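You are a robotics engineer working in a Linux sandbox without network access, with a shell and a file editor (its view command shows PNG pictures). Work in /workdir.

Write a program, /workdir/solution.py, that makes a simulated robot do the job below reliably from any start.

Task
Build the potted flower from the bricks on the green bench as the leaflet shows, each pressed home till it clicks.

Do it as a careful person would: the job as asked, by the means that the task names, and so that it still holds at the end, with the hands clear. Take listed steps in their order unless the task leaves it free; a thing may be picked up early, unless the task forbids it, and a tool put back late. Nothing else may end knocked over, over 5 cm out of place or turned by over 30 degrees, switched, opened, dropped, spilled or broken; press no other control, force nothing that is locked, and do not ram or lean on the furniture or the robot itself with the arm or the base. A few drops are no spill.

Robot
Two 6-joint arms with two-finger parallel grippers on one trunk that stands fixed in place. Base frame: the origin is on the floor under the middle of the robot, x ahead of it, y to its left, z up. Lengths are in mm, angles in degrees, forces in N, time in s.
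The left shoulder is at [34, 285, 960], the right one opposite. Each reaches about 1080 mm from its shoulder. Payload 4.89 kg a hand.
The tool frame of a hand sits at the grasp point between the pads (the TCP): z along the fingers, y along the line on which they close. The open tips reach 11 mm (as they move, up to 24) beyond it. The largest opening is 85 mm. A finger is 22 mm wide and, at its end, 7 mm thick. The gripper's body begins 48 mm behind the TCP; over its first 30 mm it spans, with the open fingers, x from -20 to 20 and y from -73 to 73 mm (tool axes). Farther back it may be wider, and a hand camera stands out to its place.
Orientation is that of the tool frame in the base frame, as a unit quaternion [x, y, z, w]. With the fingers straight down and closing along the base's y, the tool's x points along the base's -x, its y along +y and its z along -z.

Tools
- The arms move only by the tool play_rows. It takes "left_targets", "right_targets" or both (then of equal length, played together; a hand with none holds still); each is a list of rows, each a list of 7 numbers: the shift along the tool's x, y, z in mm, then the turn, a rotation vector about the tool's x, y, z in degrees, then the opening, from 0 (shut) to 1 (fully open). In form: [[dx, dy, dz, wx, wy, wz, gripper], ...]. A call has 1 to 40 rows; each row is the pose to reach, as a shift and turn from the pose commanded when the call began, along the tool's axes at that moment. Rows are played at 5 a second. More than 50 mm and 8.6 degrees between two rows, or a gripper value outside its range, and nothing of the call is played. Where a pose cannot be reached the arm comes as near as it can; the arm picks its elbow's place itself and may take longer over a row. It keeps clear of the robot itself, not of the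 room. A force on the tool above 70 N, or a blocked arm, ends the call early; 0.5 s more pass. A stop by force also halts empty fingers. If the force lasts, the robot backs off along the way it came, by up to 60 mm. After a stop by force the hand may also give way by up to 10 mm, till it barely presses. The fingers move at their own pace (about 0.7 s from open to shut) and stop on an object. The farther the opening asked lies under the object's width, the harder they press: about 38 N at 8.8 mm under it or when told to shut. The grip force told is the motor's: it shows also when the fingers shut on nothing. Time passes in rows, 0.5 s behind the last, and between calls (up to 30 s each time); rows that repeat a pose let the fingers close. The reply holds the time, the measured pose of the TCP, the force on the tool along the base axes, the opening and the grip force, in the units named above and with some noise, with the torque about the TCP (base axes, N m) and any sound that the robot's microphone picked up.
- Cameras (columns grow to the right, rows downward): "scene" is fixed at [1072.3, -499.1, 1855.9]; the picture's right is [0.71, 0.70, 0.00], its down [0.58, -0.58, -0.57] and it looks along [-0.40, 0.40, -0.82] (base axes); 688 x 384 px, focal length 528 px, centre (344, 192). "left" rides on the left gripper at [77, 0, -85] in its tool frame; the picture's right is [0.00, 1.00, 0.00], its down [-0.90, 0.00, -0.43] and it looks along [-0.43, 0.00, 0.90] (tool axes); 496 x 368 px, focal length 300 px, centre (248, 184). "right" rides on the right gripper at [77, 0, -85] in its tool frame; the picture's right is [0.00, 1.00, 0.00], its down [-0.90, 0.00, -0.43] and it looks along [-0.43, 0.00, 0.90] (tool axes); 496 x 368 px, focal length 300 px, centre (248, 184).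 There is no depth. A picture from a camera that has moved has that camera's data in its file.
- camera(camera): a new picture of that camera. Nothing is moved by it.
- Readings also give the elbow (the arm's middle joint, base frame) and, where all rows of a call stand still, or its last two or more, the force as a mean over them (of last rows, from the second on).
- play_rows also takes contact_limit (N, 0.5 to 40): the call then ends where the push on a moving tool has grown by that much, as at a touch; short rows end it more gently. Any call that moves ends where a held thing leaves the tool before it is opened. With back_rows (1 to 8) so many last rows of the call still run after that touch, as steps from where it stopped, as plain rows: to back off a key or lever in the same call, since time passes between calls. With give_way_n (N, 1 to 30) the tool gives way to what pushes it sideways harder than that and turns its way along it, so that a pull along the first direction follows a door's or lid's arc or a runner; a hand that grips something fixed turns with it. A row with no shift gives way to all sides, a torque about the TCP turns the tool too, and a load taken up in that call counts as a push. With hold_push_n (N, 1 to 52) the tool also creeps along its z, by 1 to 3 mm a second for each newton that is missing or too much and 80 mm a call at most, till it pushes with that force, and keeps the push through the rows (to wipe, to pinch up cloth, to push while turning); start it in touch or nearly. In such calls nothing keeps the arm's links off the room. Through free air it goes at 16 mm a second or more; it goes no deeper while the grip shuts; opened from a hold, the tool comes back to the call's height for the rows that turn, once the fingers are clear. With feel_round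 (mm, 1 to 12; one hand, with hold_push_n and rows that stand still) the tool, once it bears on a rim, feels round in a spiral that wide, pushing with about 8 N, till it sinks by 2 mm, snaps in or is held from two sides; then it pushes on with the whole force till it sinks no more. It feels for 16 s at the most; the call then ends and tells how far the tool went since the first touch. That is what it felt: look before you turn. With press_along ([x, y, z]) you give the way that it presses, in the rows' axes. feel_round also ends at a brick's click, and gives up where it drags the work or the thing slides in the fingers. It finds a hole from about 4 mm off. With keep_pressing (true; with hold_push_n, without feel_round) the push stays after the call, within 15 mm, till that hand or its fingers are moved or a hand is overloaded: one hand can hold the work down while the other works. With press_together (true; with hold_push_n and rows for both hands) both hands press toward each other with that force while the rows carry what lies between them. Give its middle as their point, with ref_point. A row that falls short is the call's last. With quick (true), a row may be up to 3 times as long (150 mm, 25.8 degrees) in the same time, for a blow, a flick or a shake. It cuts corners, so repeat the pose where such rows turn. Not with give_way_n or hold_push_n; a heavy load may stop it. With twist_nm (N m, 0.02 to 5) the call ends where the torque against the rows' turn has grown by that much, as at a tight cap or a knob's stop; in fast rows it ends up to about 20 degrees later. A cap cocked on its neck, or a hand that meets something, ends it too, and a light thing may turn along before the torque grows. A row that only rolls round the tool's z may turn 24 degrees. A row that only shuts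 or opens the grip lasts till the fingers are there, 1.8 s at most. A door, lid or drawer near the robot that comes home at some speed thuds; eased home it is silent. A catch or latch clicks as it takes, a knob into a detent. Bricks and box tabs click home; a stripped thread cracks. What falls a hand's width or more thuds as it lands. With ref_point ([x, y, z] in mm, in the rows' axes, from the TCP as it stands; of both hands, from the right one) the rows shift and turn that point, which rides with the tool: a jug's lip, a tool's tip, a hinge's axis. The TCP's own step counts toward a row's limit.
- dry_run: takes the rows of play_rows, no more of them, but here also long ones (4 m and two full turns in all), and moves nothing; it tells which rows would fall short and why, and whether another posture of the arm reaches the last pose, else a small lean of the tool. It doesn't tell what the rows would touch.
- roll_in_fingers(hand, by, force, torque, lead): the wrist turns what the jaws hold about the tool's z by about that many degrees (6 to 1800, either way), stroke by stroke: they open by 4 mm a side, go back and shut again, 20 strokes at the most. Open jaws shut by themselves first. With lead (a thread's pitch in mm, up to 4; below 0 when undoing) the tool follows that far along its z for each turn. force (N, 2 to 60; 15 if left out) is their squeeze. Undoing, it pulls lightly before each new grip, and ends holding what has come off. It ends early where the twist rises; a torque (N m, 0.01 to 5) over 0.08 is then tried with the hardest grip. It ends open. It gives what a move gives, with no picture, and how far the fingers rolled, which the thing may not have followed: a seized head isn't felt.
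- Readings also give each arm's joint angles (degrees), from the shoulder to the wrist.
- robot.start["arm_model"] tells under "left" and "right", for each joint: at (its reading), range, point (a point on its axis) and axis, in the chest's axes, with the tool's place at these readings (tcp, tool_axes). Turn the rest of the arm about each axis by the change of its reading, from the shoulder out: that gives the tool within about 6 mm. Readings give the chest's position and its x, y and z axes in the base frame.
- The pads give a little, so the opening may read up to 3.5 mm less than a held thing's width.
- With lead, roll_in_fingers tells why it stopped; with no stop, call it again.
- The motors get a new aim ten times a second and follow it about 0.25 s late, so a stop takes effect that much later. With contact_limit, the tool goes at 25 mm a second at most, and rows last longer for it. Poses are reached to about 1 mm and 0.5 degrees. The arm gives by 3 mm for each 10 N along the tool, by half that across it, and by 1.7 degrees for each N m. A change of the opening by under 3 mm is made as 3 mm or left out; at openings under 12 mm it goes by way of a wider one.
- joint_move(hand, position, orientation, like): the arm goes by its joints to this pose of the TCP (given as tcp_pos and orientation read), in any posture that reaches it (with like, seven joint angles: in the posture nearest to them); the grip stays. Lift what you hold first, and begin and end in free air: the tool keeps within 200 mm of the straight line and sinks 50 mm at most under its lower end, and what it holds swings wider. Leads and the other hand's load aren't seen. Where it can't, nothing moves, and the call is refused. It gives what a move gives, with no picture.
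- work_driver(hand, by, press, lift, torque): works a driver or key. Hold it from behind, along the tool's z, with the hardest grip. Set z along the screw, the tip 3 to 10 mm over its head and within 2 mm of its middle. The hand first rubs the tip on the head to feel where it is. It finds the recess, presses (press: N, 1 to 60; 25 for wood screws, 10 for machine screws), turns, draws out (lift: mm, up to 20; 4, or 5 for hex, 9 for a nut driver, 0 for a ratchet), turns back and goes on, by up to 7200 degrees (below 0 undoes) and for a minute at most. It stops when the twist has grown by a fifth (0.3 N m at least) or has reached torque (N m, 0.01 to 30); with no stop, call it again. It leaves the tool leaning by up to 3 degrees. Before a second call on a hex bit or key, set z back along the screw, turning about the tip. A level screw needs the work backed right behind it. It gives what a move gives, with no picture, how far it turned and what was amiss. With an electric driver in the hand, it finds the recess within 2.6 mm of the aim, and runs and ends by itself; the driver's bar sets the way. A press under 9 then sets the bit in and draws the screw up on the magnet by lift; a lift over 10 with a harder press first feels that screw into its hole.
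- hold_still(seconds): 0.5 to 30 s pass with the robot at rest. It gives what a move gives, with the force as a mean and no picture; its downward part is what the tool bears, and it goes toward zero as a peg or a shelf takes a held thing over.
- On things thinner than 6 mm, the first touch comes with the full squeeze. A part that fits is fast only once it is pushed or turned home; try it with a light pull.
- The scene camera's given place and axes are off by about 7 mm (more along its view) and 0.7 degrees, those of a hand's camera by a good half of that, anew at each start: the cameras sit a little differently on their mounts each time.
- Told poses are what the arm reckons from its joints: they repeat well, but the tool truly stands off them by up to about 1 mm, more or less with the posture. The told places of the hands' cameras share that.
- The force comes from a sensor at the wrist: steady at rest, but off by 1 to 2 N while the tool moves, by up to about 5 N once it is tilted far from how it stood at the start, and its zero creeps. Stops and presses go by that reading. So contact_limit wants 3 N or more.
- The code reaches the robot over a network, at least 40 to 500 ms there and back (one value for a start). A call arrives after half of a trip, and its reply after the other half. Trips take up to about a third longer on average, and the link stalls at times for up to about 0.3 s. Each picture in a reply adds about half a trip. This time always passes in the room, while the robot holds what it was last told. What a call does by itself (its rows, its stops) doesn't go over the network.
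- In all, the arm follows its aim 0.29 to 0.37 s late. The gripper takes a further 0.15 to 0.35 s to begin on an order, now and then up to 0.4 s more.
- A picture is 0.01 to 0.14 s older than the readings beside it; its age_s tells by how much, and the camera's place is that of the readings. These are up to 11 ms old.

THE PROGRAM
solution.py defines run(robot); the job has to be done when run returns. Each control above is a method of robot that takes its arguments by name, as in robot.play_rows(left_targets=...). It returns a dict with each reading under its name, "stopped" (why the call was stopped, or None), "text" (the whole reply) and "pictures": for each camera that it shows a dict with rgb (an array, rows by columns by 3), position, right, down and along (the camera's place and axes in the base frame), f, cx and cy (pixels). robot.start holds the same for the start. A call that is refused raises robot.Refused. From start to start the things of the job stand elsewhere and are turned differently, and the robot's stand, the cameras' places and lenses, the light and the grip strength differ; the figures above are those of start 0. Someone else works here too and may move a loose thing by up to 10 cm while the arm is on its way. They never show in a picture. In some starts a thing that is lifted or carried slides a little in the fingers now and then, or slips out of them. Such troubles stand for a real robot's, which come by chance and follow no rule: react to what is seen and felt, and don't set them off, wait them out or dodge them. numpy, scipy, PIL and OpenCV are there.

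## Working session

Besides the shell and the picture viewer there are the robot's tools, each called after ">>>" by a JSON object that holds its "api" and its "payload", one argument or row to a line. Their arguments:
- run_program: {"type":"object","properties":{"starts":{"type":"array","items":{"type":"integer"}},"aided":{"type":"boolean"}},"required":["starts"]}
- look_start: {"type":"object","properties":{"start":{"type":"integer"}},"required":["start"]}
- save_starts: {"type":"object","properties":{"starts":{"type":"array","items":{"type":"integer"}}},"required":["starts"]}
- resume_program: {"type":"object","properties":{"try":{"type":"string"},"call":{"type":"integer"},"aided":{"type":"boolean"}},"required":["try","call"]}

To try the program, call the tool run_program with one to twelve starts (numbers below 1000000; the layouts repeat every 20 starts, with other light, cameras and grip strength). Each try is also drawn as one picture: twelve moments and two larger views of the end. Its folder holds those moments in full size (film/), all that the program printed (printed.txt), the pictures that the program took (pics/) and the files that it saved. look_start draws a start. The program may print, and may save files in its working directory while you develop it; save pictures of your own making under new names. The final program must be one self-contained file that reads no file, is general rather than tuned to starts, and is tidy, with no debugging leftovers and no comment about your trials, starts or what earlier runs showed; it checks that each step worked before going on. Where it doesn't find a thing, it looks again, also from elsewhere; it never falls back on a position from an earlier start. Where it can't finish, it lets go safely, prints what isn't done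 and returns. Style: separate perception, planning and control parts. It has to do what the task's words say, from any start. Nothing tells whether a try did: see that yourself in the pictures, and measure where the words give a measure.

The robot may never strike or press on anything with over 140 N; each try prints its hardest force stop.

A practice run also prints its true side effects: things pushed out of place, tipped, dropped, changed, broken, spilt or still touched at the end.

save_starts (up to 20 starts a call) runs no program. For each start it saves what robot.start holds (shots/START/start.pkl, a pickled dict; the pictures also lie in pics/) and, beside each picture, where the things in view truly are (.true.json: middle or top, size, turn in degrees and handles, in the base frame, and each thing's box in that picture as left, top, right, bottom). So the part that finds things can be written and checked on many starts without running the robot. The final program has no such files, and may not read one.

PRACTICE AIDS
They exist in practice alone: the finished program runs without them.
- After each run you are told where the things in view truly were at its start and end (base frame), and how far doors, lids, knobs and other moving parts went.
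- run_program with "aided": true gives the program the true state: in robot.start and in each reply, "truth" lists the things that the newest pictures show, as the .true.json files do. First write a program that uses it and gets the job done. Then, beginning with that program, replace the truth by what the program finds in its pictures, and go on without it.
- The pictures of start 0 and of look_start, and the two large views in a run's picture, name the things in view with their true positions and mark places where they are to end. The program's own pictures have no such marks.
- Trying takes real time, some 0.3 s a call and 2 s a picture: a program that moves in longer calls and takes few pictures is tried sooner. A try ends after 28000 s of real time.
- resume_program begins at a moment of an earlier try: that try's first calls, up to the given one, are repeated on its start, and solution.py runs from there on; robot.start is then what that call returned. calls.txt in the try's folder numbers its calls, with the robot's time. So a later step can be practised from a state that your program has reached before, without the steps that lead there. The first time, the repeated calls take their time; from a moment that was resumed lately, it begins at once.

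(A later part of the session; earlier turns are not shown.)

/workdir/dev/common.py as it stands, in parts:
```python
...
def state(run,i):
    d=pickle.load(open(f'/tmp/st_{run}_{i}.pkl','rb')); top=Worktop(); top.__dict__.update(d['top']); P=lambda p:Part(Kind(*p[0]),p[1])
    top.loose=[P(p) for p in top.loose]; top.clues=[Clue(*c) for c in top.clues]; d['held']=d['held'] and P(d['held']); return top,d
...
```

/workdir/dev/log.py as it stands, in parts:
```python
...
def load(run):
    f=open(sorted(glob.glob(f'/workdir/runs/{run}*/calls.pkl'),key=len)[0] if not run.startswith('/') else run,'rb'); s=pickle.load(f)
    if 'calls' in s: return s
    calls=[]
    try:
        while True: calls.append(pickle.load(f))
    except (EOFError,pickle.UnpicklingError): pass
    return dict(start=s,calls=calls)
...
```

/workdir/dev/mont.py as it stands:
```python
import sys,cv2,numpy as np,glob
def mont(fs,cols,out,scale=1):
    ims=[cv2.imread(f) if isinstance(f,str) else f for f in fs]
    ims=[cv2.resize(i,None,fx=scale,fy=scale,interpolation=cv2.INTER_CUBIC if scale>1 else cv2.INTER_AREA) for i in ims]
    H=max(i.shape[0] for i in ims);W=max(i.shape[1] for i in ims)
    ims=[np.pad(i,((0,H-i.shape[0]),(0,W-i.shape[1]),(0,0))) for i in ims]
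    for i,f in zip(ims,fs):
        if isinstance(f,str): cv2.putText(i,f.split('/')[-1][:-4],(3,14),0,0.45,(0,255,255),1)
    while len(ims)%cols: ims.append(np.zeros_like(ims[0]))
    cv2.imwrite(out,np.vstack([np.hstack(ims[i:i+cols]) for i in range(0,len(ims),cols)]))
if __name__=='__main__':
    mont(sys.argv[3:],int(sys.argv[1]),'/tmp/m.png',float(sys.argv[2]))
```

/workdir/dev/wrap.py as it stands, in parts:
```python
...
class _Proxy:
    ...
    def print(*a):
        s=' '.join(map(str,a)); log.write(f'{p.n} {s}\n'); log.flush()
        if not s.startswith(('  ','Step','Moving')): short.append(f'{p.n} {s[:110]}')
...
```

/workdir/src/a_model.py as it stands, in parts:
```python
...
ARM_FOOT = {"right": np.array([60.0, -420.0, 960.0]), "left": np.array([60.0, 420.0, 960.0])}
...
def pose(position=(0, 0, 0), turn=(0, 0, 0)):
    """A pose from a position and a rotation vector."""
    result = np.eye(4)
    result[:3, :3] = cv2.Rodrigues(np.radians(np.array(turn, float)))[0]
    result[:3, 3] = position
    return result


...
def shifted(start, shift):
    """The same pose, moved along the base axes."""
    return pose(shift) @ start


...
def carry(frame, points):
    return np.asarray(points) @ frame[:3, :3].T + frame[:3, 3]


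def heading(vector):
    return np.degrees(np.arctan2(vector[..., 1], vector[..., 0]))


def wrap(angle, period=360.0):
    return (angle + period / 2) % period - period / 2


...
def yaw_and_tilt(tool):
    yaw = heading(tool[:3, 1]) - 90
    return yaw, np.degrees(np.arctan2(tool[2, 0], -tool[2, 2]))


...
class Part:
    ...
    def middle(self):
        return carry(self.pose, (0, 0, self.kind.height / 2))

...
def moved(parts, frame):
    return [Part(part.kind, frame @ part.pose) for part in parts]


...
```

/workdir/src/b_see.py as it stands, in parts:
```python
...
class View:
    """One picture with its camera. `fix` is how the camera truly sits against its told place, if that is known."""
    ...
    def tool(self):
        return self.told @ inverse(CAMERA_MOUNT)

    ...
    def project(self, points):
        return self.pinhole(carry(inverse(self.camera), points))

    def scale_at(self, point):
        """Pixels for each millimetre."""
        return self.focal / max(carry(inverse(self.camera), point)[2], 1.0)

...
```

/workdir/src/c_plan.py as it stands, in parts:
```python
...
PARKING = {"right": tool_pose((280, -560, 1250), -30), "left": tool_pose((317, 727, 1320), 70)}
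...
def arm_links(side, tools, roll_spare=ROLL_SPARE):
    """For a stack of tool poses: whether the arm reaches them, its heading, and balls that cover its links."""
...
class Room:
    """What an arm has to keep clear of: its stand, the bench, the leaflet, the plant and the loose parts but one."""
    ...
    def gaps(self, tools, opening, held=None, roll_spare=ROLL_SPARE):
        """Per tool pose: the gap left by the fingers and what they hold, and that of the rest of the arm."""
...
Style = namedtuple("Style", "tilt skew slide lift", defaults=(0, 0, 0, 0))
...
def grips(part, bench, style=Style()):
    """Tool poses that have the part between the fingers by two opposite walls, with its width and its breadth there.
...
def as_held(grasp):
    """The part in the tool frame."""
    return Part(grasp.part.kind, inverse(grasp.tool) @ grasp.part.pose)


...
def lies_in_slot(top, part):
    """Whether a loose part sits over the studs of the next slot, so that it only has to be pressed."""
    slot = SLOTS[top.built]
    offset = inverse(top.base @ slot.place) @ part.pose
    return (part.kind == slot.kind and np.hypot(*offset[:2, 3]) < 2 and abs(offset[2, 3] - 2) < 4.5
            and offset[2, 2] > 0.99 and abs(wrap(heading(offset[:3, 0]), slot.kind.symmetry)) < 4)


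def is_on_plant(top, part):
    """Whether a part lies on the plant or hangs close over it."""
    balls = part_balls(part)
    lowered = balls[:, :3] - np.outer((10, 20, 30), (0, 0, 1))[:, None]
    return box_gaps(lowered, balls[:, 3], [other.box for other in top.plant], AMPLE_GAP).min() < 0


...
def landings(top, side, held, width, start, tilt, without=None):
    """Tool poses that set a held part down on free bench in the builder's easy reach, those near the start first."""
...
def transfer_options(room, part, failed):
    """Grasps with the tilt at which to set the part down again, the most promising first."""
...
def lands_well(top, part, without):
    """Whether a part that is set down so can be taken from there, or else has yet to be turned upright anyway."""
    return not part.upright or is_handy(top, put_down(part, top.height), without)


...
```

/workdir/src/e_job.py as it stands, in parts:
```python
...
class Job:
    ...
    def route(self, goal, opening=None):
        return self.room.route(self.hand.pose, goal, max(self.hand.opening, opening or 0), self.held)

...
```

>>> {"api": "run_program", "payload": {
  "starts": [31,19,13,7],
  "aided": true
}}

```text
start 31: the program ran to its end; ended at 1153 s after 620 calls; force stops 0; side effects: none; picture: runs/014_start31/film.png
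truly, at the start (base frame, mm): blue base plate middle [550.0, -438.0, 745.0], turned 37.0 degrees; orange two-by-four brick middle [680.0, -434.0, 752.0], turned 47.0 degrees; orange two-by-four brick middle [390.0, -440.0, 752.0], turned -102.0 degrees; orange two-by-four brick middle [901.0, -613.0, 752.0], turned 152.0 degrees; orange two-by-four brick middle [521.0, -97.0, 752.0], turned 14.0 degrees; black two-by-four building plate middle [766.0, -768.0, 745.0], turned 134.0 degrees; black two-by-four building plate middle [585.0, -297.0, 745.0], turned -56.0 degrees; green two-by-two brick middle [369.0, -349.0, 752.0], turned 136.0 degrees; green two-by-six building plate middle [469.0, -222.0, 745.0], turned -19.0 degrees; green two-by-two brick middle [674.0, -296.0, 752.0], turned -98.0 degrees; red two-by-four brick middle [446.0, -376.0, 752.0], turned 111.0 degrees; yellow two-by-two brick middle [501.0, -309.0, 752.0], turned -46.0 degrees; red two-by-two brick middle [377.0, -240.0, 752.0], turned -27.0 degrees; red two-by-two brick middle [798.0, -447.0, 752.0], turned -138.0 degrees; red two-by-four brick middle [737.0, -559.0, 752.0], turned -17.0 degrees; white two-by-two building tile middle [648.0, -367.0, 743.0], turned -58.0 degrees
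truly, at the end (base frame, mm): blue base plate middle [549.0, -441.0, 745.0], turned 38.0 degrees; orange two-by-four brick middle [562.0, -431.0, 777.0], turned 128.0 degrees; orange two-by-four brick middle [539.0, -429.0, 758.0], turned -142.0 degrees; orange two-by-four brick middle [559.0, -454.0, 758.0], turned -142.0 degrees; orange two-by-four brick middle [536.0, -451.0, 777.0], turned -52.0 degrees; black two-by-four building plate middle [539.0, -429.0, 790.0], turned 38.0 degrees; black two-by-four building plate middle [559.0, -454.0, 790.0], turned -142.0 degrees; green two-by-two brick middle [549.0, -441.0, 829.0], turned 127.0 degrees; green two-by-six building plate middle [549.0, -441.0, 816.0], turned 37.0 degrees; green two-by-two brick middle [549.0, -441.0, 803.0], turned -53.0 degrees; red two-by-four brick middle [549.0, -441.0, 886.0], turned -143.0 degrees; yellow two-by-two brick middle [549.0, -441.0, 867.0], turned -53.0 degrees; red two-by-two brick middle [524.0, -461.0, 867.0], turned -53.0 degrees; red two-by-two brick middle [575.0, -422.0, 867.0], turned -143.0 degrees; red two-by-four brick middle [549.0, -441.0, 848.0], turned 37.0 degrees; white two-by-two building tile middle [549.0, -441.0, 897.0], turned 127.0 degrees
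233 Trouble: the black 2x4 plate does not go home.
619 The potted flower is built.
2 notes, 620 calls, 102 pics, cpu 80s, real 1387s, rss 208MB

start 19: the program ran to its end; ended at 1590 s after 726 calls; force stops 0; side effects: none; picture: runs/014_start19/film.png
truly, at the start (base frame, mm): blue base plate middle [704.0, 116.0, 745.0], turned 180.0 degrees; orange two-by-four brick middle [927.0, 319.0, 752.0], turned -163.0 degrees; orange two-by-four brick middle [356.0, -29.0, 752.0], turned -29.0 degrees; orange two-by-four brick middle [664.0, 228.0, 752.0], turned 13.0 degrees; orange two-by-four brick middle [392.0, 79.0, 752.0], turned -143.0 degrees; black two-by-four building plate middle [578.0, 198.0, 745.0], turned 25.0 degrees; black two-by-four building plate middle [666.0, -3.0, 745.0], turned 135.0 degrees; green two-by-two brick middle [558.0, 73.0, 752.0], turned 152.0 degrees; green two-by-six building plate middle [396.0, 188.0, 745.0], turned -99.0 degrees; green two-by-two brick middle [575.0, -34.0, 752.0], turned 57.0 degrees; red two-by-four brick middle [880.0, 48.0, 752.0], turned 27.0 degrees; yellow two-by-two brick middle [488.0, -19.0, 752.0], turned 28.0 degrees; red two-by-two brick middle [473.0, 91.0, 752.0], turned -177.0 degrees; red two-by-two brick middle [767.0, 31.0, 752.0], turned -75.0 degrees; red two-by-four brick middle [840.0, -48.0, 752.0], turned 108.0 degrees; white two-by-two building tile middle [833.0, 153.0, 743.0], turned -78.0 degrees
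truly, at the end (base frame, mm): blue base plate middle [700.0, 114.0, 745.0], turned 177.0 degrees; orange two-by-four brick middle [716.0, 113.0, 777.0], turned 87.0 degrees; orange two-by-four brick middle [701.0, 130.0, 758.0], turned -3.0 degrees; orange two-by-four brick middle [684.0, 115.0, 777.0], turned 87.0 degrees; orange two-by-four brick middle [699.0, 98.0, 758.0], turned 177.0 degrees; black two-by-four building plate middle [700.0, 98.0, 790.0], turned 177.0 degrees; green two-by-two brick middle [700.0, 114.0, 803.0], turned 177.0 degrees; green two-by-six building plate middle [700.0, 114.0, 816.0], turned 177.0 degrees; green two-by-two brick middle [700.0, 114.0, 829.0], turned 87.0 degrees; red two-by-four brick middle [701.0, 114.0, 848.0], turned -3.0 degrees; yellow two-by-two brick middle [701.0, 114.0, 867.0], turned -3.0 degrees; red two-by-two brick middle [669.0, 116.0, 867.0], turned 87.0 degrees; red two-by-two brick middle [733.0, 112.0, 867.0], turned 177.0 degrees; red two-by-four brick middle [701.0, 114.0, 886.0], turned 177.0 degrees; white two-by-two building tile middle [701.0, 114.0, 897.0], turned -93.0 degrees
575 Trouble: the right arm was stopped in row 5 (right hand): the held thing left the tool.
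576 The red 2x4 brick has slipped out of the fingers.
670 Trouble: the white 2x2 tile does not go home.
725 The potted flower is built.
8 notes, 726 calls, 131 pics, cpu 101s, real 1838s, rss 187MB

start 13: the program ran to its end; ended at 613 s after 332 calls; force stops 0; side effects: none; picture: runs/014_start13/film.png
truly, at the start (base frame, mm): blue base plate middle [775.0, -50.0, 745.0], turned 12.0 degrees; orange two-by-four brick middle [836.0, 85.0, 752.0], turned 157.0 degrees; orange two-by-four brick middle [625.0, -169.0, 752.0], turned 20.0 degrees; orange two-by-four brick middle [837.0, -164.0, 752.0], turned -12.0 degrees; orange two-by-four brick middle [433.0, 148.0, 752.0], turned 82.0 degrees; black two-by-four building plate middle [1030.0, -165.0, 745.0], turned -161.0 degrees; black two-by-four building plate middle [585.0, -88.0, 745.0], turned 83.0 degrees; green two-by-two brick middle [649.0, 93.0, 752.0], turned 4.0 degrees; green two-by-six building plate middle [556.0, 71.0, 745.0], turned -52.0 degrees; green two-by-two brick middle [713.0, -152.0, 752.0], turned -28.0 degrees; red two-by-four brick middle [975.0, 120.0, 752.0], turned 178.0 degrees; yellow two-by-two brick middle [518.0, -205.0, 752.0], turned 100.0 degrees; red two-by-two brick middle [482.0, -123.0, 752.0], turned -40.0 degrees; red two-by-two brick middle [657.0, -8.0, 752.0], turned -42.0 degrees; red two-by-four brick middle [940.0, 32.0, 752.0], turned -175.0 degrees; white two-by-two building tile middle [709.0, 99.0, 743.0], turned 127.0 degrees
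truly, at the end (base frame, mm): blue base plate middle [777.0, -52.0, 745.0], turned 12.0 degrees; orange two-by-four brick middle [780.0, -68.0, 784.0], turned -168.0 degrees; orange two-by-four brick middle [780.0, -68.0, 761.0], turned 12.0 degrees; orange two-by-four brick middle [511.0, -46.0, 752.0], turned 10.0 degrees; orange two-by-four brick middle [433.0, 148.0, 752.0], turned 82.0 degrees; black two-by-four building plate middle [900.0, -196.0, 745.0], turned -74.0 degrees; black two-by-four building plate middle [585.0, -88.0, 745.0], turned 83.0 degrees; green two-by-two brick middle [649.0, 93.0, 752.0], turned 4.0 degrees; green two-by-six building plate middle [556.0, 71.0, 745.0], turned -52.0 degrees; green two-by-two brick middle [713.0, -152.0, 752.0], turned -28.0 degrees; red two-by-four brick middle [999.0, 180.0, 752.0], turned -101.0 degrees; yellow two-by-two brick middle [518.0, -205.0, 752.0], turned 100.0 degrees; red two-by-two brick middle [482.0, -123.0, 752.0], turned -40.0 degrees; red two-by-two brick middle [657.0, -8.0, 752.0], turned -42.0 degrees; red two-by-four brick middle [811.0, -240.0, 752.0], turned 170.0 degrees; white two-by-two building tile middle [709.0, 99.0, 743.0], turned 127.0 degrees
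267 Trouble: the orange 2x4 brick met something above its slot.
309 Trouble: the orange 2x4 brick does not go home.
321 Trouble: the orange 2x4 brick met something above its slot.
331 Not finished: the orange 2x4 brick of step 2 could not be set in. Still to be set in: orange 2x4 brick (step 2
15 notes, 332 calls, 59 pics, cpu 39s, real 574s, rss 198MB

start 7: the program ran to its end; ended at 2237 s after 1006 calls; force stops 0; side effects: none; picture: runs/014_start7/film.png
truly, at the start (base frame, mm): blue base plate middle [584.0, -98.0, 745.0], turned -89.0 degrees; orange two-by-four brick middle [668.0, 64.0, 752.0], turned 85.0 degrees; orange two-by-four brick middle [416.0, -63.0, 752.0], turned 170.0 degrees; orange two-by-four brick middle [698.0, -84.0, 752.0], turned -150.0 degrees; orange two-by-four brick middle [334.0, 28.0, 752.0], turned 117.0 degrees; black two-by-four building plate middle [481.0, 13.0, 745.0], turned -87.0 degrees; black two-by-four building plate middle [396.0, -143.0, 745.0], turned 131.0 degrees; green two-by-two brick middle [420.0, -6.0, 752.0], turned 160.0 degrees; green two-by-six building plate middle [533.0, 147.0, 745.0], turned -171.0 degrees; green two-by-two brick middle [492.0, -164.0, 752.0], turned -141.0 degrees; red two-by-four brick middle [959.0, -115.0, 752.0], turned 12.0 degrees; yellow two-by-two brick middle [296.0, 109.0, 752.0], turned 136.0 degrees; red two-by-two brick middle [402.0, 99.0, 752.0], turned -27.0 degrees; red two-by-two brick middle [917.0, 90.0, 752.0], turned 69.0 degrees; red two-by-four brick middle [779.0, -61.0, 752.0], turned 87.0 degrees; white two-by-two building tile middle [608.0, 22.0, 743.0], turned 38.0 degrees
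truly, at the end (base frame, mm): blue base plate middle [580.0, -99.0, 745.0], turned -90.0 degrees; orange two-by-four brick middle [564.0, -99.0, 777.0], turned 90.0 degrees; orange two-by-four brick middle [596.0, -99.0, 777.0], turned 90.0 degrees; orange two-by-four brick middle [580.0, -115.0, 758.0], turned -180.0 degrees; orange two-by-four brick middle [580.0, -83.0, 758.0], turned -180.0 degrees; black two-by-four building plate middle [580.0, -83.0, 790.0], turned 0.0 degrees; black two-by-four building plate middle [580.0, -115.0, 790.0], turned -180.0 degrees; green two-by-two brick middle [580.0, -99.0, 829.0], turned 90.0 degrees; green two-by-six building plate middle [580.0, -99.0, 816.0], turned -180.0 degrees; green two-by-two brick middle [580.0, -99.0, 803.0], turned -180.0 degrees; red two-by-four brick middle [582.0, -99.0, 849.0], turned 0.0 degrees; yellow two-by-two brick middle [584.0, -99.0, 868.0], turned 90.0 degrees; red two-by-two brick middle [552.0, -99.0, 872.0], turned -90.0 degrees; red two-by-two brick middle [616.0, -99.0, 865.0], turned 0.0 degrees; red two-by-four brick middle [436.0, -60.0, 752.0], turned -76.0 degrees; white two-by-two building tile middle [608.0, 22.0, 743.0], turned 38.0 degrees
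914 Trouble: the plant cannot be made out.
954 Trouble: the plant cannot be made out.
994 Trouble: the plant cannot be made out.
1005 Not finished: the red 2x4 brick of step 10 could not be set in. Still to be set in: red 2x4 brick (step 10), w
12 notes, 1006 calls, 300 pics, cpu 388s, real 2756s, rss 209MB
```

```bash
cd /workdir; for s in 31 13 7; do echo == $s; grep -v -e confirm -e first -e Step runs/014_start$s/log.txt | cut -c1-130; done
```

```text
== 31
65    X unpressed 0
77    fingertips 0.2 [-0.3]
99    end -0.3 [-0.5]
99    X home 1
102    stick [0.94 0.38 0.94]
115    fingertips 0.0 []
124    fingertips -0.2 []
133    fingertips 0.0 []
154    end -0.4 [-0.4]
170    X unpressed 3
182    fingertips 0.0 [-0.1]
200    X unpressed 4
212    fingertips 4.2 []
221    fingertips 4.0 []
230    fingertips 4.0 []
233 Trouble: the black 2x4 plate does not go home.
234 Moving the black 2x4 plate to where it is easier to take.
234    right (0, 0, 0, 0) [ 560. -451.  789.] [-0.01 -0.    1.  ] [ 585. -585.  758.] [-247.   -0.]
243    stick [0.86 0.87 0.32]
271    end -2.2 [-2.3]
296    end 1.7 []
301    end 0.8 []
304    stick [0.86 0.89 0.35]
317    end 2.6 []
322    end 1.6 []
325    stick [0.8  0.35 0.78]
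340    fingertips -0.2 [-0.4]
356    X unpressed 6
368    fingertips -0.1 [-0.2]
386    X unpressed 7
398    fingertips -0.1 [-0.2]
418    end 0.2 [0.2]
438    end 0.6 [0.5]
438    X home 9
441    stick [0.85 0.5  0.84]
454    fingertips 0.1 []
463    fingertips 0.1 []
483    end -0.5 [-0.4]
499    X unpressed 11
511    fingertips 0.0 [0.]
528    X unpressed 12
540    fingertips -0.9 [-0.3]
565    end 4.1 [4.4]
570    end 4.1 [4.4]
573    stick [0.8  0.79 0.38]
586    end 0.0 [-0.2]
604    X unpressed 14
616    fingertips 0.0 [-0.5]
619 The potted flower is built.
== 13
30 Moving the red 2x4 brick to where it is easier to take.
30    right (25, 0, 0, 0) [941.  34. 749.] [-0. -0.  1.] [ 801. -239.  767.] [-189.   25.]
44 Moving the red 2x4 brick to where it is easier to take.
44    right (-45, -36, 0, 0) [975. 121. 749.] [0. 0. 1.] [515. -17. 761.] [ 11. -45.]
46 Trouble: the red 2x4 brick is not as it was.
48 Moving the red 2x4 brick to where it is easier to take.
48    right (55, -36, 0, 0) [977. 120. 749.] [-0. -0.  1.] [519. -26. 759.] [-118.   55.]
53 !!! ['the right forearm leant on something, up to 46 N']
53 Trouble: the fingers did not reach the bench beside the red 2x4 brick.
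54 !!! ['the right forearm leant on something, up to 46 N']
55 !!! ['the right forearm leant on something, up to 46 N']
55 Trouble: the right arm fell short of its goal.
59 Moving the red 2x4 brick to where it is easier to take.
59    right (45, -36, 0, 0) [974. 120. 749.] [0. 0. 1.] [520. -24. 761.] [-118.   45.]
68 Trouble: the fingers did not close on the red 2x4 brick.
72 Moving the orange 2x4 brick to where it is easier to take.
72    right (15, 0, 0, 0) [837.  87. 749.] [-0. -0.  1.] [769. 103. 763.] [-23.  15.]
85 Moving the black 2x4 plate to where it is easier to take.
85    right (-30, 0, 0, 0) [1034. -167.  743.] [ 0. -0.  1.] [ 903. -205.  766.] [-255.  -30.]
98 Moving the orange 2x4 brick to where it is easier to take.
98    right (0, 0, 0, 0) [ 840. -163.  749.] [-0.  0.  1.] [510. -45. 769.] [-170.   -0.]
124    X unpressed 0
136    fingertips 4.0 []
145    fingertips 4.3 []
154    fingertips 4.2 []
157 Trouble: the orange 2x4 brick does not go home.
159 Moving the orange 2x4 brick to where it is easier to take.
159    right (0, 0, 0, 0) [767. 107. 749.] [-0. -0.  1.] [765. 105. 769.] [66.  0.]
180    fingertips 4.1 []
189    fingertips 4.1 []
198    fingertips 4.0 []
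201 Trouble: the orange 2x4 brick does not go home.
213 Trouble: the orange 2x4 brick met something above its slot.
218    stick [0.92 0.91 0.37]
234    fingertips 4.2 []
243    fingertips 3.9 []
252    fingertips 4.2 []
255 Trouble: the orange 2x4 brick does not go home.
267 Trouble: the orange 2x4 brick met something above its slot.
272    stick [0.93 0.91 0.36]
288    fingertips 4.3 []
297    fingertips 4.0 []
306    fingertips 4.2 []
309 Trouble: the orange 2x4 brick does not go home.
321 Trouble: the orange 2x4 brick met something above its slot.
326    stick [0.92 0.32 0.88]
331 Not finished: the orange 2x4 brick of step 2 could not be set in. Still to be set in: orange 2x4 brick (step 2), orange 2x4 br
== 7
53 Moving the red 2x4 brick to where it is easier to take.
53    right (-15, 0, 0, 0) [ 958. -115.  748.] [0. 0. 1.] [ 880. -121.  768.] [ 12. -15.]
71 Moving the red 2x2 brick to where it is easier to take.
71    right (25, 0, 0, 0) [916.  91. 748.] [-0. -0.  1.] [807.  22. 766.] [-110.   25.]
98    X unpressed 0
112    fingertips 0.1 [0.1]
121 Trouble: the fingers did not close on the orange 2x4 brick.
145    end -1.3 [-1.5]
145    X home 1
148    stick [0.81 0.22 0.89]
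161    fingertips 0.1 []
170    fingertips 0.1 []
179    fingertips 0.3 []
200    end 0.8 [0.7]
216    X unpressed 3
228    fingertips 0.3 [0.1]
244    X unpressed 4
256    fingertips 0.0 [-0.4]
280    end -3.2 [-3.3]
280    X home 5
283    stick [0.74 0.34 0.74]
296    fingertips 0.4 []
305    fingertips 0.4 []
314    fingertips 0.0 []
330    X unpressed 6
342    fingertips 0.2 [0.1]
359    X unpressed 7
371    fingertips 0.2 [0.]
392    end -0.4 [-0.3]
412    end 0.4 [0.4]
412    X home 9
415    stick [0.76 0.43 0.77]
428    fingertips 0.3 []
437    fingertips 0.4 []
457    end -0.1 [-0.1]
473    X unpressed 11
485    fingertips 0.4 [2.6]
494    fingertips 0.0 [2.6]
510    X unpressed 12
522    fingertips -0.9 [ 0.  -0.9]
563 Trouble: the plant cannot be made out.
603 Trouble: the plant cannot be made out.
665 Trouble: the plant cannot be made out.
706 Trouble: the plant cannot be made out.
746 Trouble: the plant cannot be made out.
786 Trouble: the plant cannot be made out.
826 Trouble: the plant cannot be made out.
914 Trouble: the plant cannot be made out.
954 Trouble: the plant cannot be made out.
994 Trouble: the plant cannot be made out.
999    stick [0.52 0.56 0.3 ]
1005 Not finished: the red 2x4 brick of step 10 could not be set in. Still to be set in: red 2x4 brick (step 10), white 2x2 tile (
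```

```bash
cd /workdir; grep -v -e confirm -e first -e Step runs/014_start19/log.txt | cut -c1-130; grep confirm runs/014_start7/log.txt
```

```text
30 Moving the orange 2x4 brick to where it is easier to take.
30    left (25, -12, 0, 0) [928. 316. 749.] [ 0. -0.  1.] [763. -51. 762.] [-111.   25.]
46 Moving the red 2x4 brick to where it is easier to take.
46    right (-15, 0, 0, 0) [881.  45. 749.] [-0. -0.  1.] [537. 251. 769.] [ 52. -15.]
60 Moving the white 2x2 tile to where it is easier to take.
60    right (15, 0, 0, 0) [834. 152. 743.] [ 0. -0.  1.] [625. -61. 766.] [-172.   15.]
74 Moving the green 2x6 plate to where it is easier to take.
74    right (15, 0, 0, 0) [398. 187. 743.] [-0. -0.  1.] [419. 175. 766.] [-101.   15.]
101    X unpressed 0
113    fingertips 0.1 [0.]
134    end -1.9 [-2.1]
134    X home 1
137    stick [0.92 0.35 0.93]
150    fingertips 0.1 []
159    fingertips 0.2 []
168    fingertips 0.0 []
189    end -2.1 [-2.4]
206    X unpressed 3
218    fingertips -0.1 [-0.3]
236    X unpressed 4
248    fingertips 0.0 [-0.4]
271    slid -7.7 [-8.1]
283    fingertips 0.2 []
292    fingertips 0.8 []
301    fingertips 0.1 []
317    X unpressed 6
329    fingertips 0.2 [-0.2]
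347    X unpressed 7
359    fingertips 1.2 [-0.1]
368 Trouble: the right arm was stopped in row 5 (right hand): the held thing left the tool.
369 The green 2x2 brick has slipped out of the fingers.
369    [575. -35. 800.]
389    end 0.3 [0.3]
409    end 0.8 [0.6]
409    X home 9
412    stick [0.84 0.35 0.84]
425    fingertips 0.1 []
434    fingertips 0.4 []
454    end 0.2 [0.]
470    X unpressed 11
482    fingertips -0.1 [0.]
498    X unpressed 12
510    fingertips -1.0 [ 0. -1.]
565 Trouble: the right arm was stopped in row 6 (right hand): the held thing left the tool.
566 The red 2x4 brick has slipped out of the fingers.
566    [ 627.   68. 1019.]
575 Trouble: the right arm was stopped in row 5 (right hand): the held thing left the tool.
576 The red 2x4 brick has slipped out of the fingers.
576    [535.  41. 890.]
596    end -1.1 [ 2.8 -1.5]
596    X home 13
599    stick [0.76 0.49 0.76]
612    fingertips 0.2 []
621    fingertips 1.5 []
630    fingertips -0.1 []
646    X unpressed 14
658    fingertips 5.3 []
667    fingertips 4.2 []
670 Trouble: the white 2x2 tile does not go home.
685 Moving the white 2x2 tile to where it is easier to take.
685    right (0, 0, 0, 0) [703. 113. 899.] [-0. -0.  1.] [750. -30. 763.] [-193.   -0.]
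693    stick [0.86 0.83 0.44]
720    end 1.1 [0.6]
725 The potted flower is built.
115    confirm True [0.95 0.84 1.   0.91] 1.0
182    confirm True [0.91 1.   1.   0.92] 0.8
203    confirm True [0.9  0.83 1.   0.94] 0.6
231    confirm True [0.9  1.   1.   0.93] 0.6
259    confirm True [0.78 1.   1.   0.84] -0.4
317    confirm True [0.84 1.   1.   0.84] -0.6
345    confirm True [0.9  1.   1.   0.88] 1.2
374    confirm True [0.92 0.92 1.   0.91] 0.7
395    confirm True [0.84 1.   1.   0.9 ] 0.5
440    confirm True [0.93 0.75 1.   0.87] 0.5
460    confirm True [0.94 0.75 1.   0.92] 1.0
497    confirm True [0.97 0.81 1.   0.96] 1.2
525    confirm False [0.81 1.   1.   0.68] -2.4
527    confirm False [0.61 0.86 1.   0.55] -1.4
530    confirm False [0.55 1.   1.   0.43] -0.4
```

```bash
cd /workdir; python3 dev/log.py 014_start13 44 70 | cut -c1-200; python3 dev/log.py 014_start13 114 140| cut -c1-200; python3 - <<'EOF'
import sys; sys.path.insert(0,'dev')
from log import load
L=load('014_start13')
for i in (117,118,126):
    print(i,L['calls'][i][0],[t for t in L['calls'][i][2].get('truth',[]) if 'base' in t['name'] or 'orange' in t['name']][:3])
print(L['calls'][52][2]['text'])
EOF
```

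```text
44 t106 play r n22 g84  p[967.  113.4 816.6] (52, -45) F[ 1.3 -0.5  0.3] w84.0  
45 camera right
46 t108 hold r n1 g0 {'seconds': 1.0} p[967.  113.3 816.7] (52, -45) F[ 1.4 -0.2  0. ] w84.0  
47 t110 play r n5 g84  p[967.2 113.5 847.1] (51, -45) F[ 1.3 -0.3 -0.4] w84.0  
48 t118 play r n37 g84  p[ 740.7  -23.3 1103.5] (-99, 39) F[ 2.  -0.3 -0.4] w84.0  
49 t123 play r n18 g84  p[969.8 109.7 813.5] (-128, 55) F[0.8 0.1 0.5] w84.0  
50 camera right
51 t125 play r n5 g84  p[965.6 110.6 784.2] (-129, 55) F[ 0.8 -0.1  0.6] w84.0  
52 t128 play r n13 g84 {'contact_limit': 5.0} p[968.3 111.1 764.1] (-128, 56) F[0.6 0.  0.2] w84.0  
53 t130 hold r n1 g0 {'seconds': 1.0} p[968.3 111.1 764.2] (-128, 56) F[ 0.9 -0.1  0.2] w84.0  
54 t132 play r n5 g84  p[966.2 110.1 778.7] (-128, 55) F[ 1.2  0.2 -0.4] w84.0  
55 t133 hold r n1 g0 {'seconds': 1.0} p[966.2 110.  778.6] (-128, 55) F[ 1.3 -0.1 -0.4] w84.0  
56 t135 play r n5 g84  p[966.  109.9 808.5] (-128, 55) F[ 1.3 -0.2 -0.5] w84.0  
57 t137 play r n5 g85  p[930.   43.9 804. ] (-120, 45) F[ 1.6 -0.1 -0.1] w84.0  
58 camera right
59 t139 play r n5 g84  p[967.4 111.3 815.4] (-128, 45) F[ 1.3 -0.3  0.4] w84.0  
60 camera right
61 t141 play r n5 g84  p[967.1 111.  785.4] (-128, 45) F[ 1.2 -0.5  0.6] w84.0  
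62 t143 play r n3 g84  p[966.7 112.5 784.7] (-128, 45) F[ 1.5 -0.5  0.3] w84.0  
63 t146 play r n13 g84 {'contact_limit': 5.0} p[967.5 111.9 755.2] (-128, 45) F[ 1.6 -0.3  1.6] w84.0  stopped in row 13 (right hand): the force on the tool changed by as mu
64 t147 play r n3 g84  p[966.9 111.3 760.4] (-129, 45) F[ 1.  -0.2  0. ] w84.0  
65 t148 play r n3 g84  p[967.4 112.  760.6] (-128, 45) F[ 0.9 -0.1 -0.1] w84.0  
66 t151 play r n3 g0  p[967.4 112.6 764.1] (-128, 45) F[1.6 0.1 0.8] w0.0  stopped in row 3 (right hand): the held thing left the tool; the comma
67 t153 play r n3 g84  p[967.4 112.5 763.7] (-128, 45) F[ 1.3 -0.1 -0.3] w83.7  
68 t155 hold r n1 g0 {'seconds': 1.0} p[967.4 112.5 763.7] (-128, 45) F[1.2 0.1 0.1] w83.7  
69 t156 play r n5 g84  p[967.3 112.7 793.7] (-128, 45) F[ 0.8 -0.3 -0.4] w83.7  
114 t244 play r n10 g44 {'contact_limit': 5.0} p[ 626.8 -169.6  769.6] (20, 0) F[0.4 0.4 0.5] w43.5  
115 t246 play r n3 g0  p[ 626.8 -169.6  769.8] (20, 0) F[0.4 0.2 0.1] w31.5  
116 t247 play r n5 g0  p[ 626.1 -169.6  799.5] (20, 0) F[ 0.1  0.6 -0.6] w31.5  
117 t250 play r n8 g0  p[778.8 -62.7 805.3] (12, 0) F[0.1 0.6 0.1] w31.5  
118 camera right
119 t252 play r n3 g0  p[780.7 -65.4 805.9] (12, 0) F[ 0.2  1.3 -0.2] w31.5  
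120 t254 play r n10 g0 {'contact_limit': 5.0} p[779.9 -65.1 781.4] (12, 0) F[0.5 0.  0.4] w31.5  
121 t256 play r n3 g0  p[780.1 -64.9 782.4] (12, 0) F[0.1 0.3 0. ] w31.5  
122 t257 play r n3 g0  p[779.5 -65.6 781.4] (12, 0) F[0.3 0.6 0.2] w31.5  
123 t258 play r n4 g0 {'contact_limit': 4} p[780.1 -65.3 780.4] (12, 0) F[-0.1  0.5  1. ] w31.5  stopped in row 4 (right hand): the force on the tool changed by as muc
124 t260 play r n3 g44  p[779.5 -66.1 780.5] (12, 0) F[-0.6  0.4  0.4] w43.5  
125 t262 play r n6 g44  p[779.9 -65.6 835.1] (12, 0) F[ 0.2  0.3 -0.2] w43.5  
126 camera right
127 t265 play r n3 g0  p[780.8 -65.4 823.2] (12, 0) F[0.2 0.4 0. ] w0.0  
128 t266 play r n3 g0  p[780.7 -65.3 823.2] (12, 0) F[0.1 0.3 0. ] w0.0  
129 t269 play r n12 g0 {'contact_limit': 5.0} p[781.1 -64.4 797.3] (12, 0) F[0.  0.7 1.2] w0.0  stopped in row 12 (right hand): the force on the tool changed by as mu
130 t271 play r n6 g0 {'hold_push_n': 8} p[781.1 -64.3 797.2] (12, 0) F[-1.4 -0.4  8. ] w0.0  
131 t273 play r n6 g0 {'hold_push_n': 14} p[781.2 -64.2 797.2] (12, 0) F[-3.3 -1.4 13.5] w0.0  
132 t274 play r n6 g0 {'hold_push_n': 21} p[781.3 -64.2 797.1] (12, 0) F[-5.  -1.8 19.8] w0.0  
133 t276 play r n6 g0 {'hold_push_n': 30} p[781.4 -64.2 797.1] (12, 0) F[-5.8 -0.9 28.8] w0.0  
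134 t278 play r n6 g0 {'hold_push_n': 40} p[781.6 -64.2 797. ] (12, 0) F[-8.7 -1.6 40.4] w0.0  
135 t280 play r n6 g0 {'hold_push_n': 1} p[781.4 -64.7 797.3] (12, 0) F[0.3 0.8 0.7] w0.0  
136 t282 play r n3 g0  p[781.3 -64.7 809.2] (12, 0) F[0.4 0.8 0.5] w0.0  
137 t283 play r n3 g0  p[765.  -68.6 809. ] (12, 0) F[0.3 0.8 0.5] w0.0  
138 t285 play r n8 g0 {'contact_limit': 5.0} p[765.5 -68.2 797.5] (12, 0) F[-0.2  0.1  0.5] w0.0  stopped in row 7 (right hand): the force on the tool changed by as muc
139 t287 play r n6 g0 {'hold_push_n': 8} p[765.6 -68.1 797.4] (12, 0) F[-1.5 -1.3  8.2] w0.0  
117 play_rows [{'name': 'blue base plate', 'centre': [775.0, -50.0, 745.0], 'size': [96.0, 96.0, 11.0], 'yaw': 12.0, 'tilt': 0, 'foot_top_z': [740.0, 751.0]}, {'name': 'orange two-by-four brick', 'centre': [765.0, 107.0, 752.0], 'size': [64.0, 32.0, 23.0], 'yaw': -113.0, 'tilt': 0, 'foot_top_z': [740.0, 763.0]}, {'name': 'orange two-by-four brick', 'centre': [778.0, -63.0, 787.0], 'size': [64.0, 32.0, 23.0], 'yaw': 11.0, 'tilt': 1, 'foot_top_z': [775.0, 799.0]}]
118 camera [{'name': 'blue base plate', 'centre': [775.0, -50.0, 745.0], 'size': [96.0, 96.0, 11.0], 'yaw': 12.0, 'tilt': 0, 'foot_top_z': [740.0, 751.0]}, {'name': 'orange two-by-four brick', 'centre': [765.0, 107.0, 752.0], 'size': [64.0, 32.0, 23.0], 'yaw': -113.0, 'tilt': 0, 'foot_top_z': [740.0, 763.0]}, {'name': 'orange two-by-four brick', 'centre': [778.0, -63.0, 787.0], 'size': [64.0, 32.0, 23.0], 'yaw': 11.0, 'tilt': 1, 'foot_top_z': [775.0, 799.0]}]
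126 camera [{'name': 'blue base plate', 'centre': [776.0, -49.0, 745.0], 'size': [96.0, 96.0, 11.0], 'yaw': 12.0, 'tilt': 0, 'foot_top_z': [740.0, 751.0]}, {'name': 'orange two-by-four brick', 'centre': [765.0, 107.0, 752.0], 'size': [64.0, 32.0, 23.0], 'yaw': -113.0, 'tilt': 0, 'foot_top_z': [740.0, 763.0]}, {'name': 'orange two-by-four brick', 'centre': [778.0, -66.0, 762.0], 'size': [64.0, 32.0, 23.0], 'yaw': 12.0, 'tilt': 0, 'foot_top_z': [750.0, 774.0]}]
time_s: 128.3
left_tcp_pos: [316.5, 727.5, 1321.0]
left_orientation: [-0.573, 0.819, -0.003, 0.001]
left_contact_force: [-0.1, 0.1, 0.7]
left_torque: [0.0, -0.02, 0.0]
left_width: 85.2
left_grip_force: 0.1
left_joint angles: [-69.6, -9.2, 0.0, 71.3, 61.9, 89.8, 0.4]
left_elbow: [42.9, 353.8, 1379.0]
right_tcp_pos: [968.3, 111.1, 764.1]
right_orientation: [0.794, 0.389, 0.422, -0.199]
right_contact_force: [0.6, 0.0, 0.2]
right_torque: [0.07, 0.1, 0.0]
right_width: 84.0
right_grip_force: 0.1
right_joint angles: [16.7, 91.0, 0.0, 18.3, 159.5, 62.0, 157.8]
right_elbow: [465.0, -291.0, 953.2]
right joints allow a turn about the tool's z of: [10.0, -330.0]
the right forearm leant on something, up to 46 N
chest position: [-1.1, 0.5, 960.1]
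chest axes: [[1.0, 0.0, 0.0012], [0.0, 1.0, -0.0003], [-0.0012, 0.0003, 1.0]]
hardest press of base, trunk or arm so far: 46 N
```

```bash
cd /workdir; cat > /tmp/t5.py <<'EOF'
import sys; sys.path.insert(0,'/workdir/dev')
from common import *
from log import load
L=load('014_start13')
am=L['start']['arm_model']['right']
print(am)
def fk(q):
    T=np.eye(4); pts=[]
    for j,a in zip(am['joints'] if 'joints' in am else am,q):
        p=np.array(j['point'],float); ax=np.array(j['axis'],float)
        pts.append(carry(T,p)+(0,0,960))
        T=T@pose(p,ax*(a-j['at']))@pose(-p)
    return np.array(pts)
for i in (51,52,54,63):
    r=L['calls'][i][2]; tool=pose(r['right_tcp_pos']); tool[:3,:3]=Rotation.from_quat(r['right_orientation']).as_matrix()
    arm=arm_links('right',tool[None],0); low=arm.centres[0][:,2]-arm.radii
    k=np.argsort(low)[:4]; print(i,tool[:3,3],r['right_joint angles'],'lowest',low[k].round(),k,arm.centres[0][k].round().tolist())
    try: print(fk(r['right_joint angles']).round())
    except Exception as e: print(e)
EOF
python3 /tmp/t5.py; ls runs/014_start13/film | head -20
```

```text
{'at': [-14.57, 11.78, 0.0, 87.64, 99.41, 90.0, -14.59], 'range': [[-170.0, 170.0], [-95.0, 112.0], [0.0, 0.0], [2.0, 164.0], [-66.0, 273.0], [-170.0, 170.0], [-175.0, 175.0]], 'point': [[60.0, -420.0, 0.0], [94.7, -286.4, 0.0], [94.7, -286.4, 0.0], [145.7, -435.0, 416.1], [520.0, -532.3, 351.9], [551.9, -409.4, 351.9], [648.7, -434.5, 251.8]], 'axis': [[0.0, 0.0, 1.0], [0.2515, 0.9679, 0.0], [0.0, 0.0, 0.0], [0.2515, 0.9679, 0.0], [-0.2515, -0.9679, 0.0], [-0.9679, 0.2515, 0.0003], [-0.0003, 0.0001, -1.0]], 'slides': [False, False, False, False, False, False, False], 'tcp': [648.7, -434.5, 109.8], 'tool_axes': [[-1.0, -0.0005, 0.0003], [-0.0005, 1.0, 0.0001], [-0.0003,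 0.0001, -1.0]]}
51 [965.6 110.6 784.2] [16.8, 86.9, 0.0, 23.3, 159.7, 62.4, 158.4] lowest [791. 801. 801. 801.] [25 22 20 24] [[770.0, -65.0, 836.0], [801.0, -135.0, 847.0], [823.0, -207.0, 847.0], [779.0, -62.0, 847.0]]
string indices must be integers, not 'str'
52 [968.3 111.1 764.1] [16.7, 91.0, 0.0, 18.3, 159.5, 62.0, 157.8] lowest [767. 778. 778. 778.] [25 22 20 24] [[773.0, -66.0, 812.0], [804.0, -136.0, 824.0], [825.0, -208.0, 824.0], [782.0, -63.0, 824.0]]
string indices must be integers, not 'str'
54 [966.2 110.1 778.7] [16.6, 87.9, 0.0, 22.0, 159.2, 61.7, 158.1] lowest [785. 796. 796. 796.] [25 22 20 24] [[772.0, -67.0, 830.0], [803.0, -137.0, 842.0], [824.0, -209.0, 842.0], [781.0, -64.0, 842.0]]
string indices must be integers, not 'str'
63 [967.5 111.9 755.2] [17.8, 91.8, 0.0, 10.7, 142.1, 66.9, 154.7] lowest [796. 808. 816. 816.] [34 25 20 22] [[916.0, 47.0, 838.0], [777.0, -49.0, 853.0], [833.0, -189.0, 862.0], [811.0, -117.0, 862.0]]
string indices must be integers, not 'str'
00_0s.png
01_18s.png
02_57s.png
03_85s.png
04_119s.png
05_147s.png
06_196s.png
07_252s.png
08_313s.png
09_389s.png
10_511s.png
11_613s.png
```

```bash
cd /workdir; cat dev/state.py; python3 dev/state.py 014_start13 44 48 | tail -3; cat > /tmp/t6.py <<'EOF'
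import sys; sys.path.insert(0,'/workdir/dev')
from common import *
top,d=state('014_start13',44)
print(top.leaflet[:3,3],heading(top.leaflet[:3,0]),top.leaflet_margin,top.base[:3,3])
for q in top.loose: print(q.kind,q.middle.round(),heading(q.pose[:3,0]).round())
p=[p for p in top.loose if p.middle[0]>960 and p.middle[1]>100][0]
for side in ARM_FOOT:
    room=Room(top,side,p)
    for c,g,t in transfer_options(room,p,[])[:12]:
        print(side,round(c,1),tuple(g.style),t,g.opening,np.round(yaw_and_tilt(g.tool)),room.gaps([g.tool],g.opening), bool(room.route(PARKING[side],shifted(g.tool,(0,0,55)),85)))
room=Room(top,'right',p)
for st in [Style(t,s,sl) for t in (-45,-52) for s in (12,18,24) for sl in (0,-16,16)]:
    for tool,w,b in grips(p,top.height,st):
        if w<40 and abs(wrap(yaw_and_tilt(tool)[0]))<90: print(tuple(st),np.round(yaw_and_tilt(tool)),np.round(room.gaps([tool,shifted(tool,(0,0,55))],b+12),1).tolist(),arm_links('right',np.array([tool,shifted(tool,(0,0,55))])).reached)
EOF
python3 /tmp/t6.py
```

```text
"""state.py RUN STOP... : replays a run with its own source and pickles the worktop at those calls to /tmp/st_RUN_STOP.pkl"""
import sys,os; sys.path.insert(0,'/workdir/dev')
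from replay import *
def dump(job,path):
    t=job.top; P=lambda p:(tuple(p.kind),p.pose)
    d={k:v for k,v in t.__dict__.items() if k not in('loose','fresh','clues')}
    d.update(loose=[P(p) for p in t.loose],clues=[tuple(c) for c in t.clues])
    pickle.dump(dict(top=d,held=job.held and P(job.held),width=job.held_width,hand=job.hand.pose,side=job.hand.side,opening=job.hand.opening,fix=job.hands['right'].camera_fix,failed=job.failed_grasps),open(path,'wb'))
if __name__=='__main__':
    run=sys.argv[1]; stops=sorted(map(int,sys.argv[2:])); L=load(run); m=module(run,f'/workdir/runs/{run}/solution.py'); m.print=lambda *a:None
    class F(Fake):
        def __getattr__(s,n):
            if s.i in stops: dump(job,f'/tmp/st_{run}_{s.i}.pkl')
            return Fake.__getattr__(s,n)
    job=m.Job(F(L,stops[-1]))
    try: job.build()
    except Diverged as e: print(e)
end at 48
[712.   155.   739.36] 2.4 [20.  7. 10.] [775.71 -47.35 739.36]
orange 2x4 brick [ 837. -163.  749.] 168.0
red 2x4 brick [ 810. -239.  749.] 170.0
red 2x4 brick [975. 121. 749.] -3.0
red 2x2 brick [657.  -6. 749.] 48.0
green 2x2 brick [ 713. -151.  749.] 62.0
white 2x2 tile [709. 102. 743.] 36.0
green 2x2 brick [649.  96. 749.] 4.0
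black 2x4 plate [585. -85. 743.] 83.0
orange 2x4 brick [837.  87. 749.] 157.0
orange 2x4 brick [ 625. -167.  749.] 20.0
orange 2x4 brick [435. 151. 749.] 82.0
green 2x6 plate [558.  72. 743.] 128.0
black 2x4 plate [1034. -167.  743.] 19.0
red 2x2 brick [ 483. -124.  749.] 50.0
yellow 2x2 brick [ 519. -206.  749.] 10.0
right 9.0 (45, -36, 0, 0) 45.00102529369039 84.0 [-129.   45.] (array([12.26]), array([30.])) True
right 9.0 (-45, -36, 0, 0) -45.00102529369039 84.0 [ 51. -45.] (array([12.26]), array([19.63])) True
right 9.9 (55, -36, 0, 0) 55.00102529369042 84.0 [-129.   55.] (array([13.8]), array([13.44])) True
(-45, 12, 0, 0) [  9. -45.] [[11.3, 30.0], [-inf, 26.9]] [False  True]
(-45, 12, -16, 0) [  9. -45.] [[5.6, 30.0], [-16.0, 25.7]] [ True  True]
(-45, 12, 16, 0) [  9. -45.] [[19.8, 30.0], [-inf, -inf]] [False False]
(-45, 18, 0, 0) [ 15. -45.] [[10.2, 30.0], [-16.0, 29.7]] [ True  True]
(-45, 18, -16, 0) [ 15. -45.] [[4.3, 29.3], [-16.0, 28.5]] [ True  True]
(-45, 18, 16, 0) [ 15. -45.] [[17.4, 30.0], [-inf, -inf]] [False False]
(-45, 24, 0, 0) [ 21. -45.] [[9.4, 30.0], [-16.0, 30.0]] [ True  True]
(-45, 24, -16, 0) [ 21. -45.] [[4.6, 29.6], [-16.0, 30.0]] [ True  True]
(-45, 24, 16, 0) [ 21. -45.] [[16.8, 30.0], [-inf, 30.0]] [False  True]
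(-52, 12, 0, 0) [  9. -52.] [[10.1, 30.0], [-inf, 22.0]] [ True  True]
(-52, 12, -16, 0) [  9. -52.] [[5.6, 30.0], [-inf, 22.0]] [ True  True]
(-52, 12, 16, 0) [  9. -52.] [[17.7, 30.0], [-inf, -inf]] [False False]
(-52, 18, 0, 0) [ 15. -52.] [[9.4, 30.0], [-inf, 22.0]] [ True  True]
(-52, 18, -16, 0) [ 15. -52.] [[4.1, 29.0], [-inf, 22.0]] [ True  True]
(-52, 18, 16, 0) [ 15. -52.] [[15.6, 30.0], [-inf, 22.0]] [False  True]
(-52, 24, 0, 0) [ 21. -52.] [[8.9, 30.0], [-inf, 22.0]] [ True  True]
(-52, 24, -16, 0) [ 21. -52.] [[4.3, 29.3], [-inf, 22.0]] [ True  True]
(-52, 24, 16, 0) [ 21. -52.] [[15.5, 30.0], [-inf, 22.0]] [ True  True]
```

```bash
cd /workdir; python3 dev/state.py 014_start13 159 | tail -3; cat > /tmp/t6.py <<'EOF'
import sys; sys.path.insert(0,'/workdir/dev')
from common import *
top,d=state('014_start13',159)
for p in top.loose:
  if is_on_plant(top,p):
    print(p.kind,p.middle,p.pose[:3,2],lies_in_slot(top,p))
    for side in ARM_FOOT:
        room=Room(top,side,p)
        for c,g,t in transfer_options(room,p,[])[:8]:
            held=as_held(g)
            ls=list(islice(landings(top,side,held,g.width,g.tool,t,p),36))
            print(side,round(c,1),tuple(g.style),round(t),g.opening,np.round(yaw_and_tilt(g.tool)),room.gaps([g.tool],g.opening), bool(room.route(PARKING[side],shifted(g.tool,(0,0,55)),85)),len(ls),sum(lands_well(top,moved([held],t)[0],p) for t in ls))
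EOF
python3 /tmp/t6.py
```

```text
end at 159
orange 2x4 brick [780.95 -67.21 758.69] [-0.01 -0.01  1.  ] True
right 0.1 (0, 0, 0, 0) 1 78.0 [-258.    0.] (array([9.97]), array([30.])) True 36 36
right 0.1 (0, 0, 0, 0) -1 78.0 [-78.   0.] (array([9.97]), array([30.])) True 36 36
right 1.1 (0, 0, 0, 2) -1 78.0 [-78.   0.] (array([11.97]), array([30.])) True 36 36
right 1.1 (0, 0, 0, 2) 1 78.0 [-258.    0.] (array([11.97]), array([30.])) True 36 36
right 1.4 (0, 0, 0, 0) 1 46.0 [12.  0.] (array([7.4]), array([30.])) True 36 34
right 1.4 (0, 0, 0, 2) 1 46.0 [12.  0.] (array([9.4]), array([30.])) True 36 34
right 2.1 (15, 0, 0, 0) 14 78.0 [-78.  15.] (array([7.76]), array([30.])) True 36 36
right 2.1 (15, 0, 0, 2) 14 78.0 [-78.  15.] (array([9.76]), array([30.])) True 36 36
left 0.1 (0, 0, 0, 0) 1 85.0 [-258.    0.] (array([12.69]), array([30.])) True 36 36
left 0.1 (0, 0, 0, 0) -1 85.0 [-78.   0.] (array([12.69]), array([30.])) True 36 36
left 0.2 (0, 0, 0, 0) 1 58.0 [12.  0.] (array([9.7]), array([30.])) True 36 35
left 0.2 (0, 0, 0, 0) -1 58.0 [-168.    0.] (array([9.7]), array([30.])) True 36 36
left 1.1 (0, 0, 0, 2) -1 85.0 [-78.   0.] (array([14.69]), array([30.])) True 36 36
left 1.1 (0, 0, 0, 2) 1 85.0 [-258.    0.] (array([14.69]), array([30.])) True 36 36
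left 1.1 (15, 0, 0, 0) 16 85.0 [-258.   15.] (array([10.39]), array([30.])) True 36 36
left 1.1 (-15, 0, 0, 0) -16 85.0 [-78. -15.] (array([10.39]), array([30.])) True 36 36
```

```bash
cd /workdir; cat > /tmp/t7.py <<'EOF'
import sys; sys.path.insert(0,'/workdir/dev')
from common import *
ims=[]
for s in (0,11,3,16):
    st=pickle.load(open(f'/workdir/shots/{s}/start.pkl','rb')); v=View(st['pictures']['scene'])
    im=cv2.resize(np.uint8(v.rgb[...,::-1]),None,fx=1.2,fy=1.2,interpolation=cv2.INTER_CUBIC)
    for side in ARM_FOOT:
        tool=pose(st[side+'_tcp_pos']); tool[:3,:3]=Rotation.from_quat(st[side+'_orientation']).as_matrix()
        a=arm_links(side,tool[None])
        for c,r in list(zip(a.centres[0],a.radii))[19:]:
            u=v.project(c)*1.2; cv2.circle(im,(int(u[0]),int(u[1])),int(r*v.scale_at(c)*1.2),(0,255,255),1)
    ims.append(im)
cv2.imwrite('/tmp/m.png',np.vstack([np.hstack(ims[:2]),np.hstack(ims[2:])]))
EOF
python3 /tmp/t7.py
```

```text
(no output)
```

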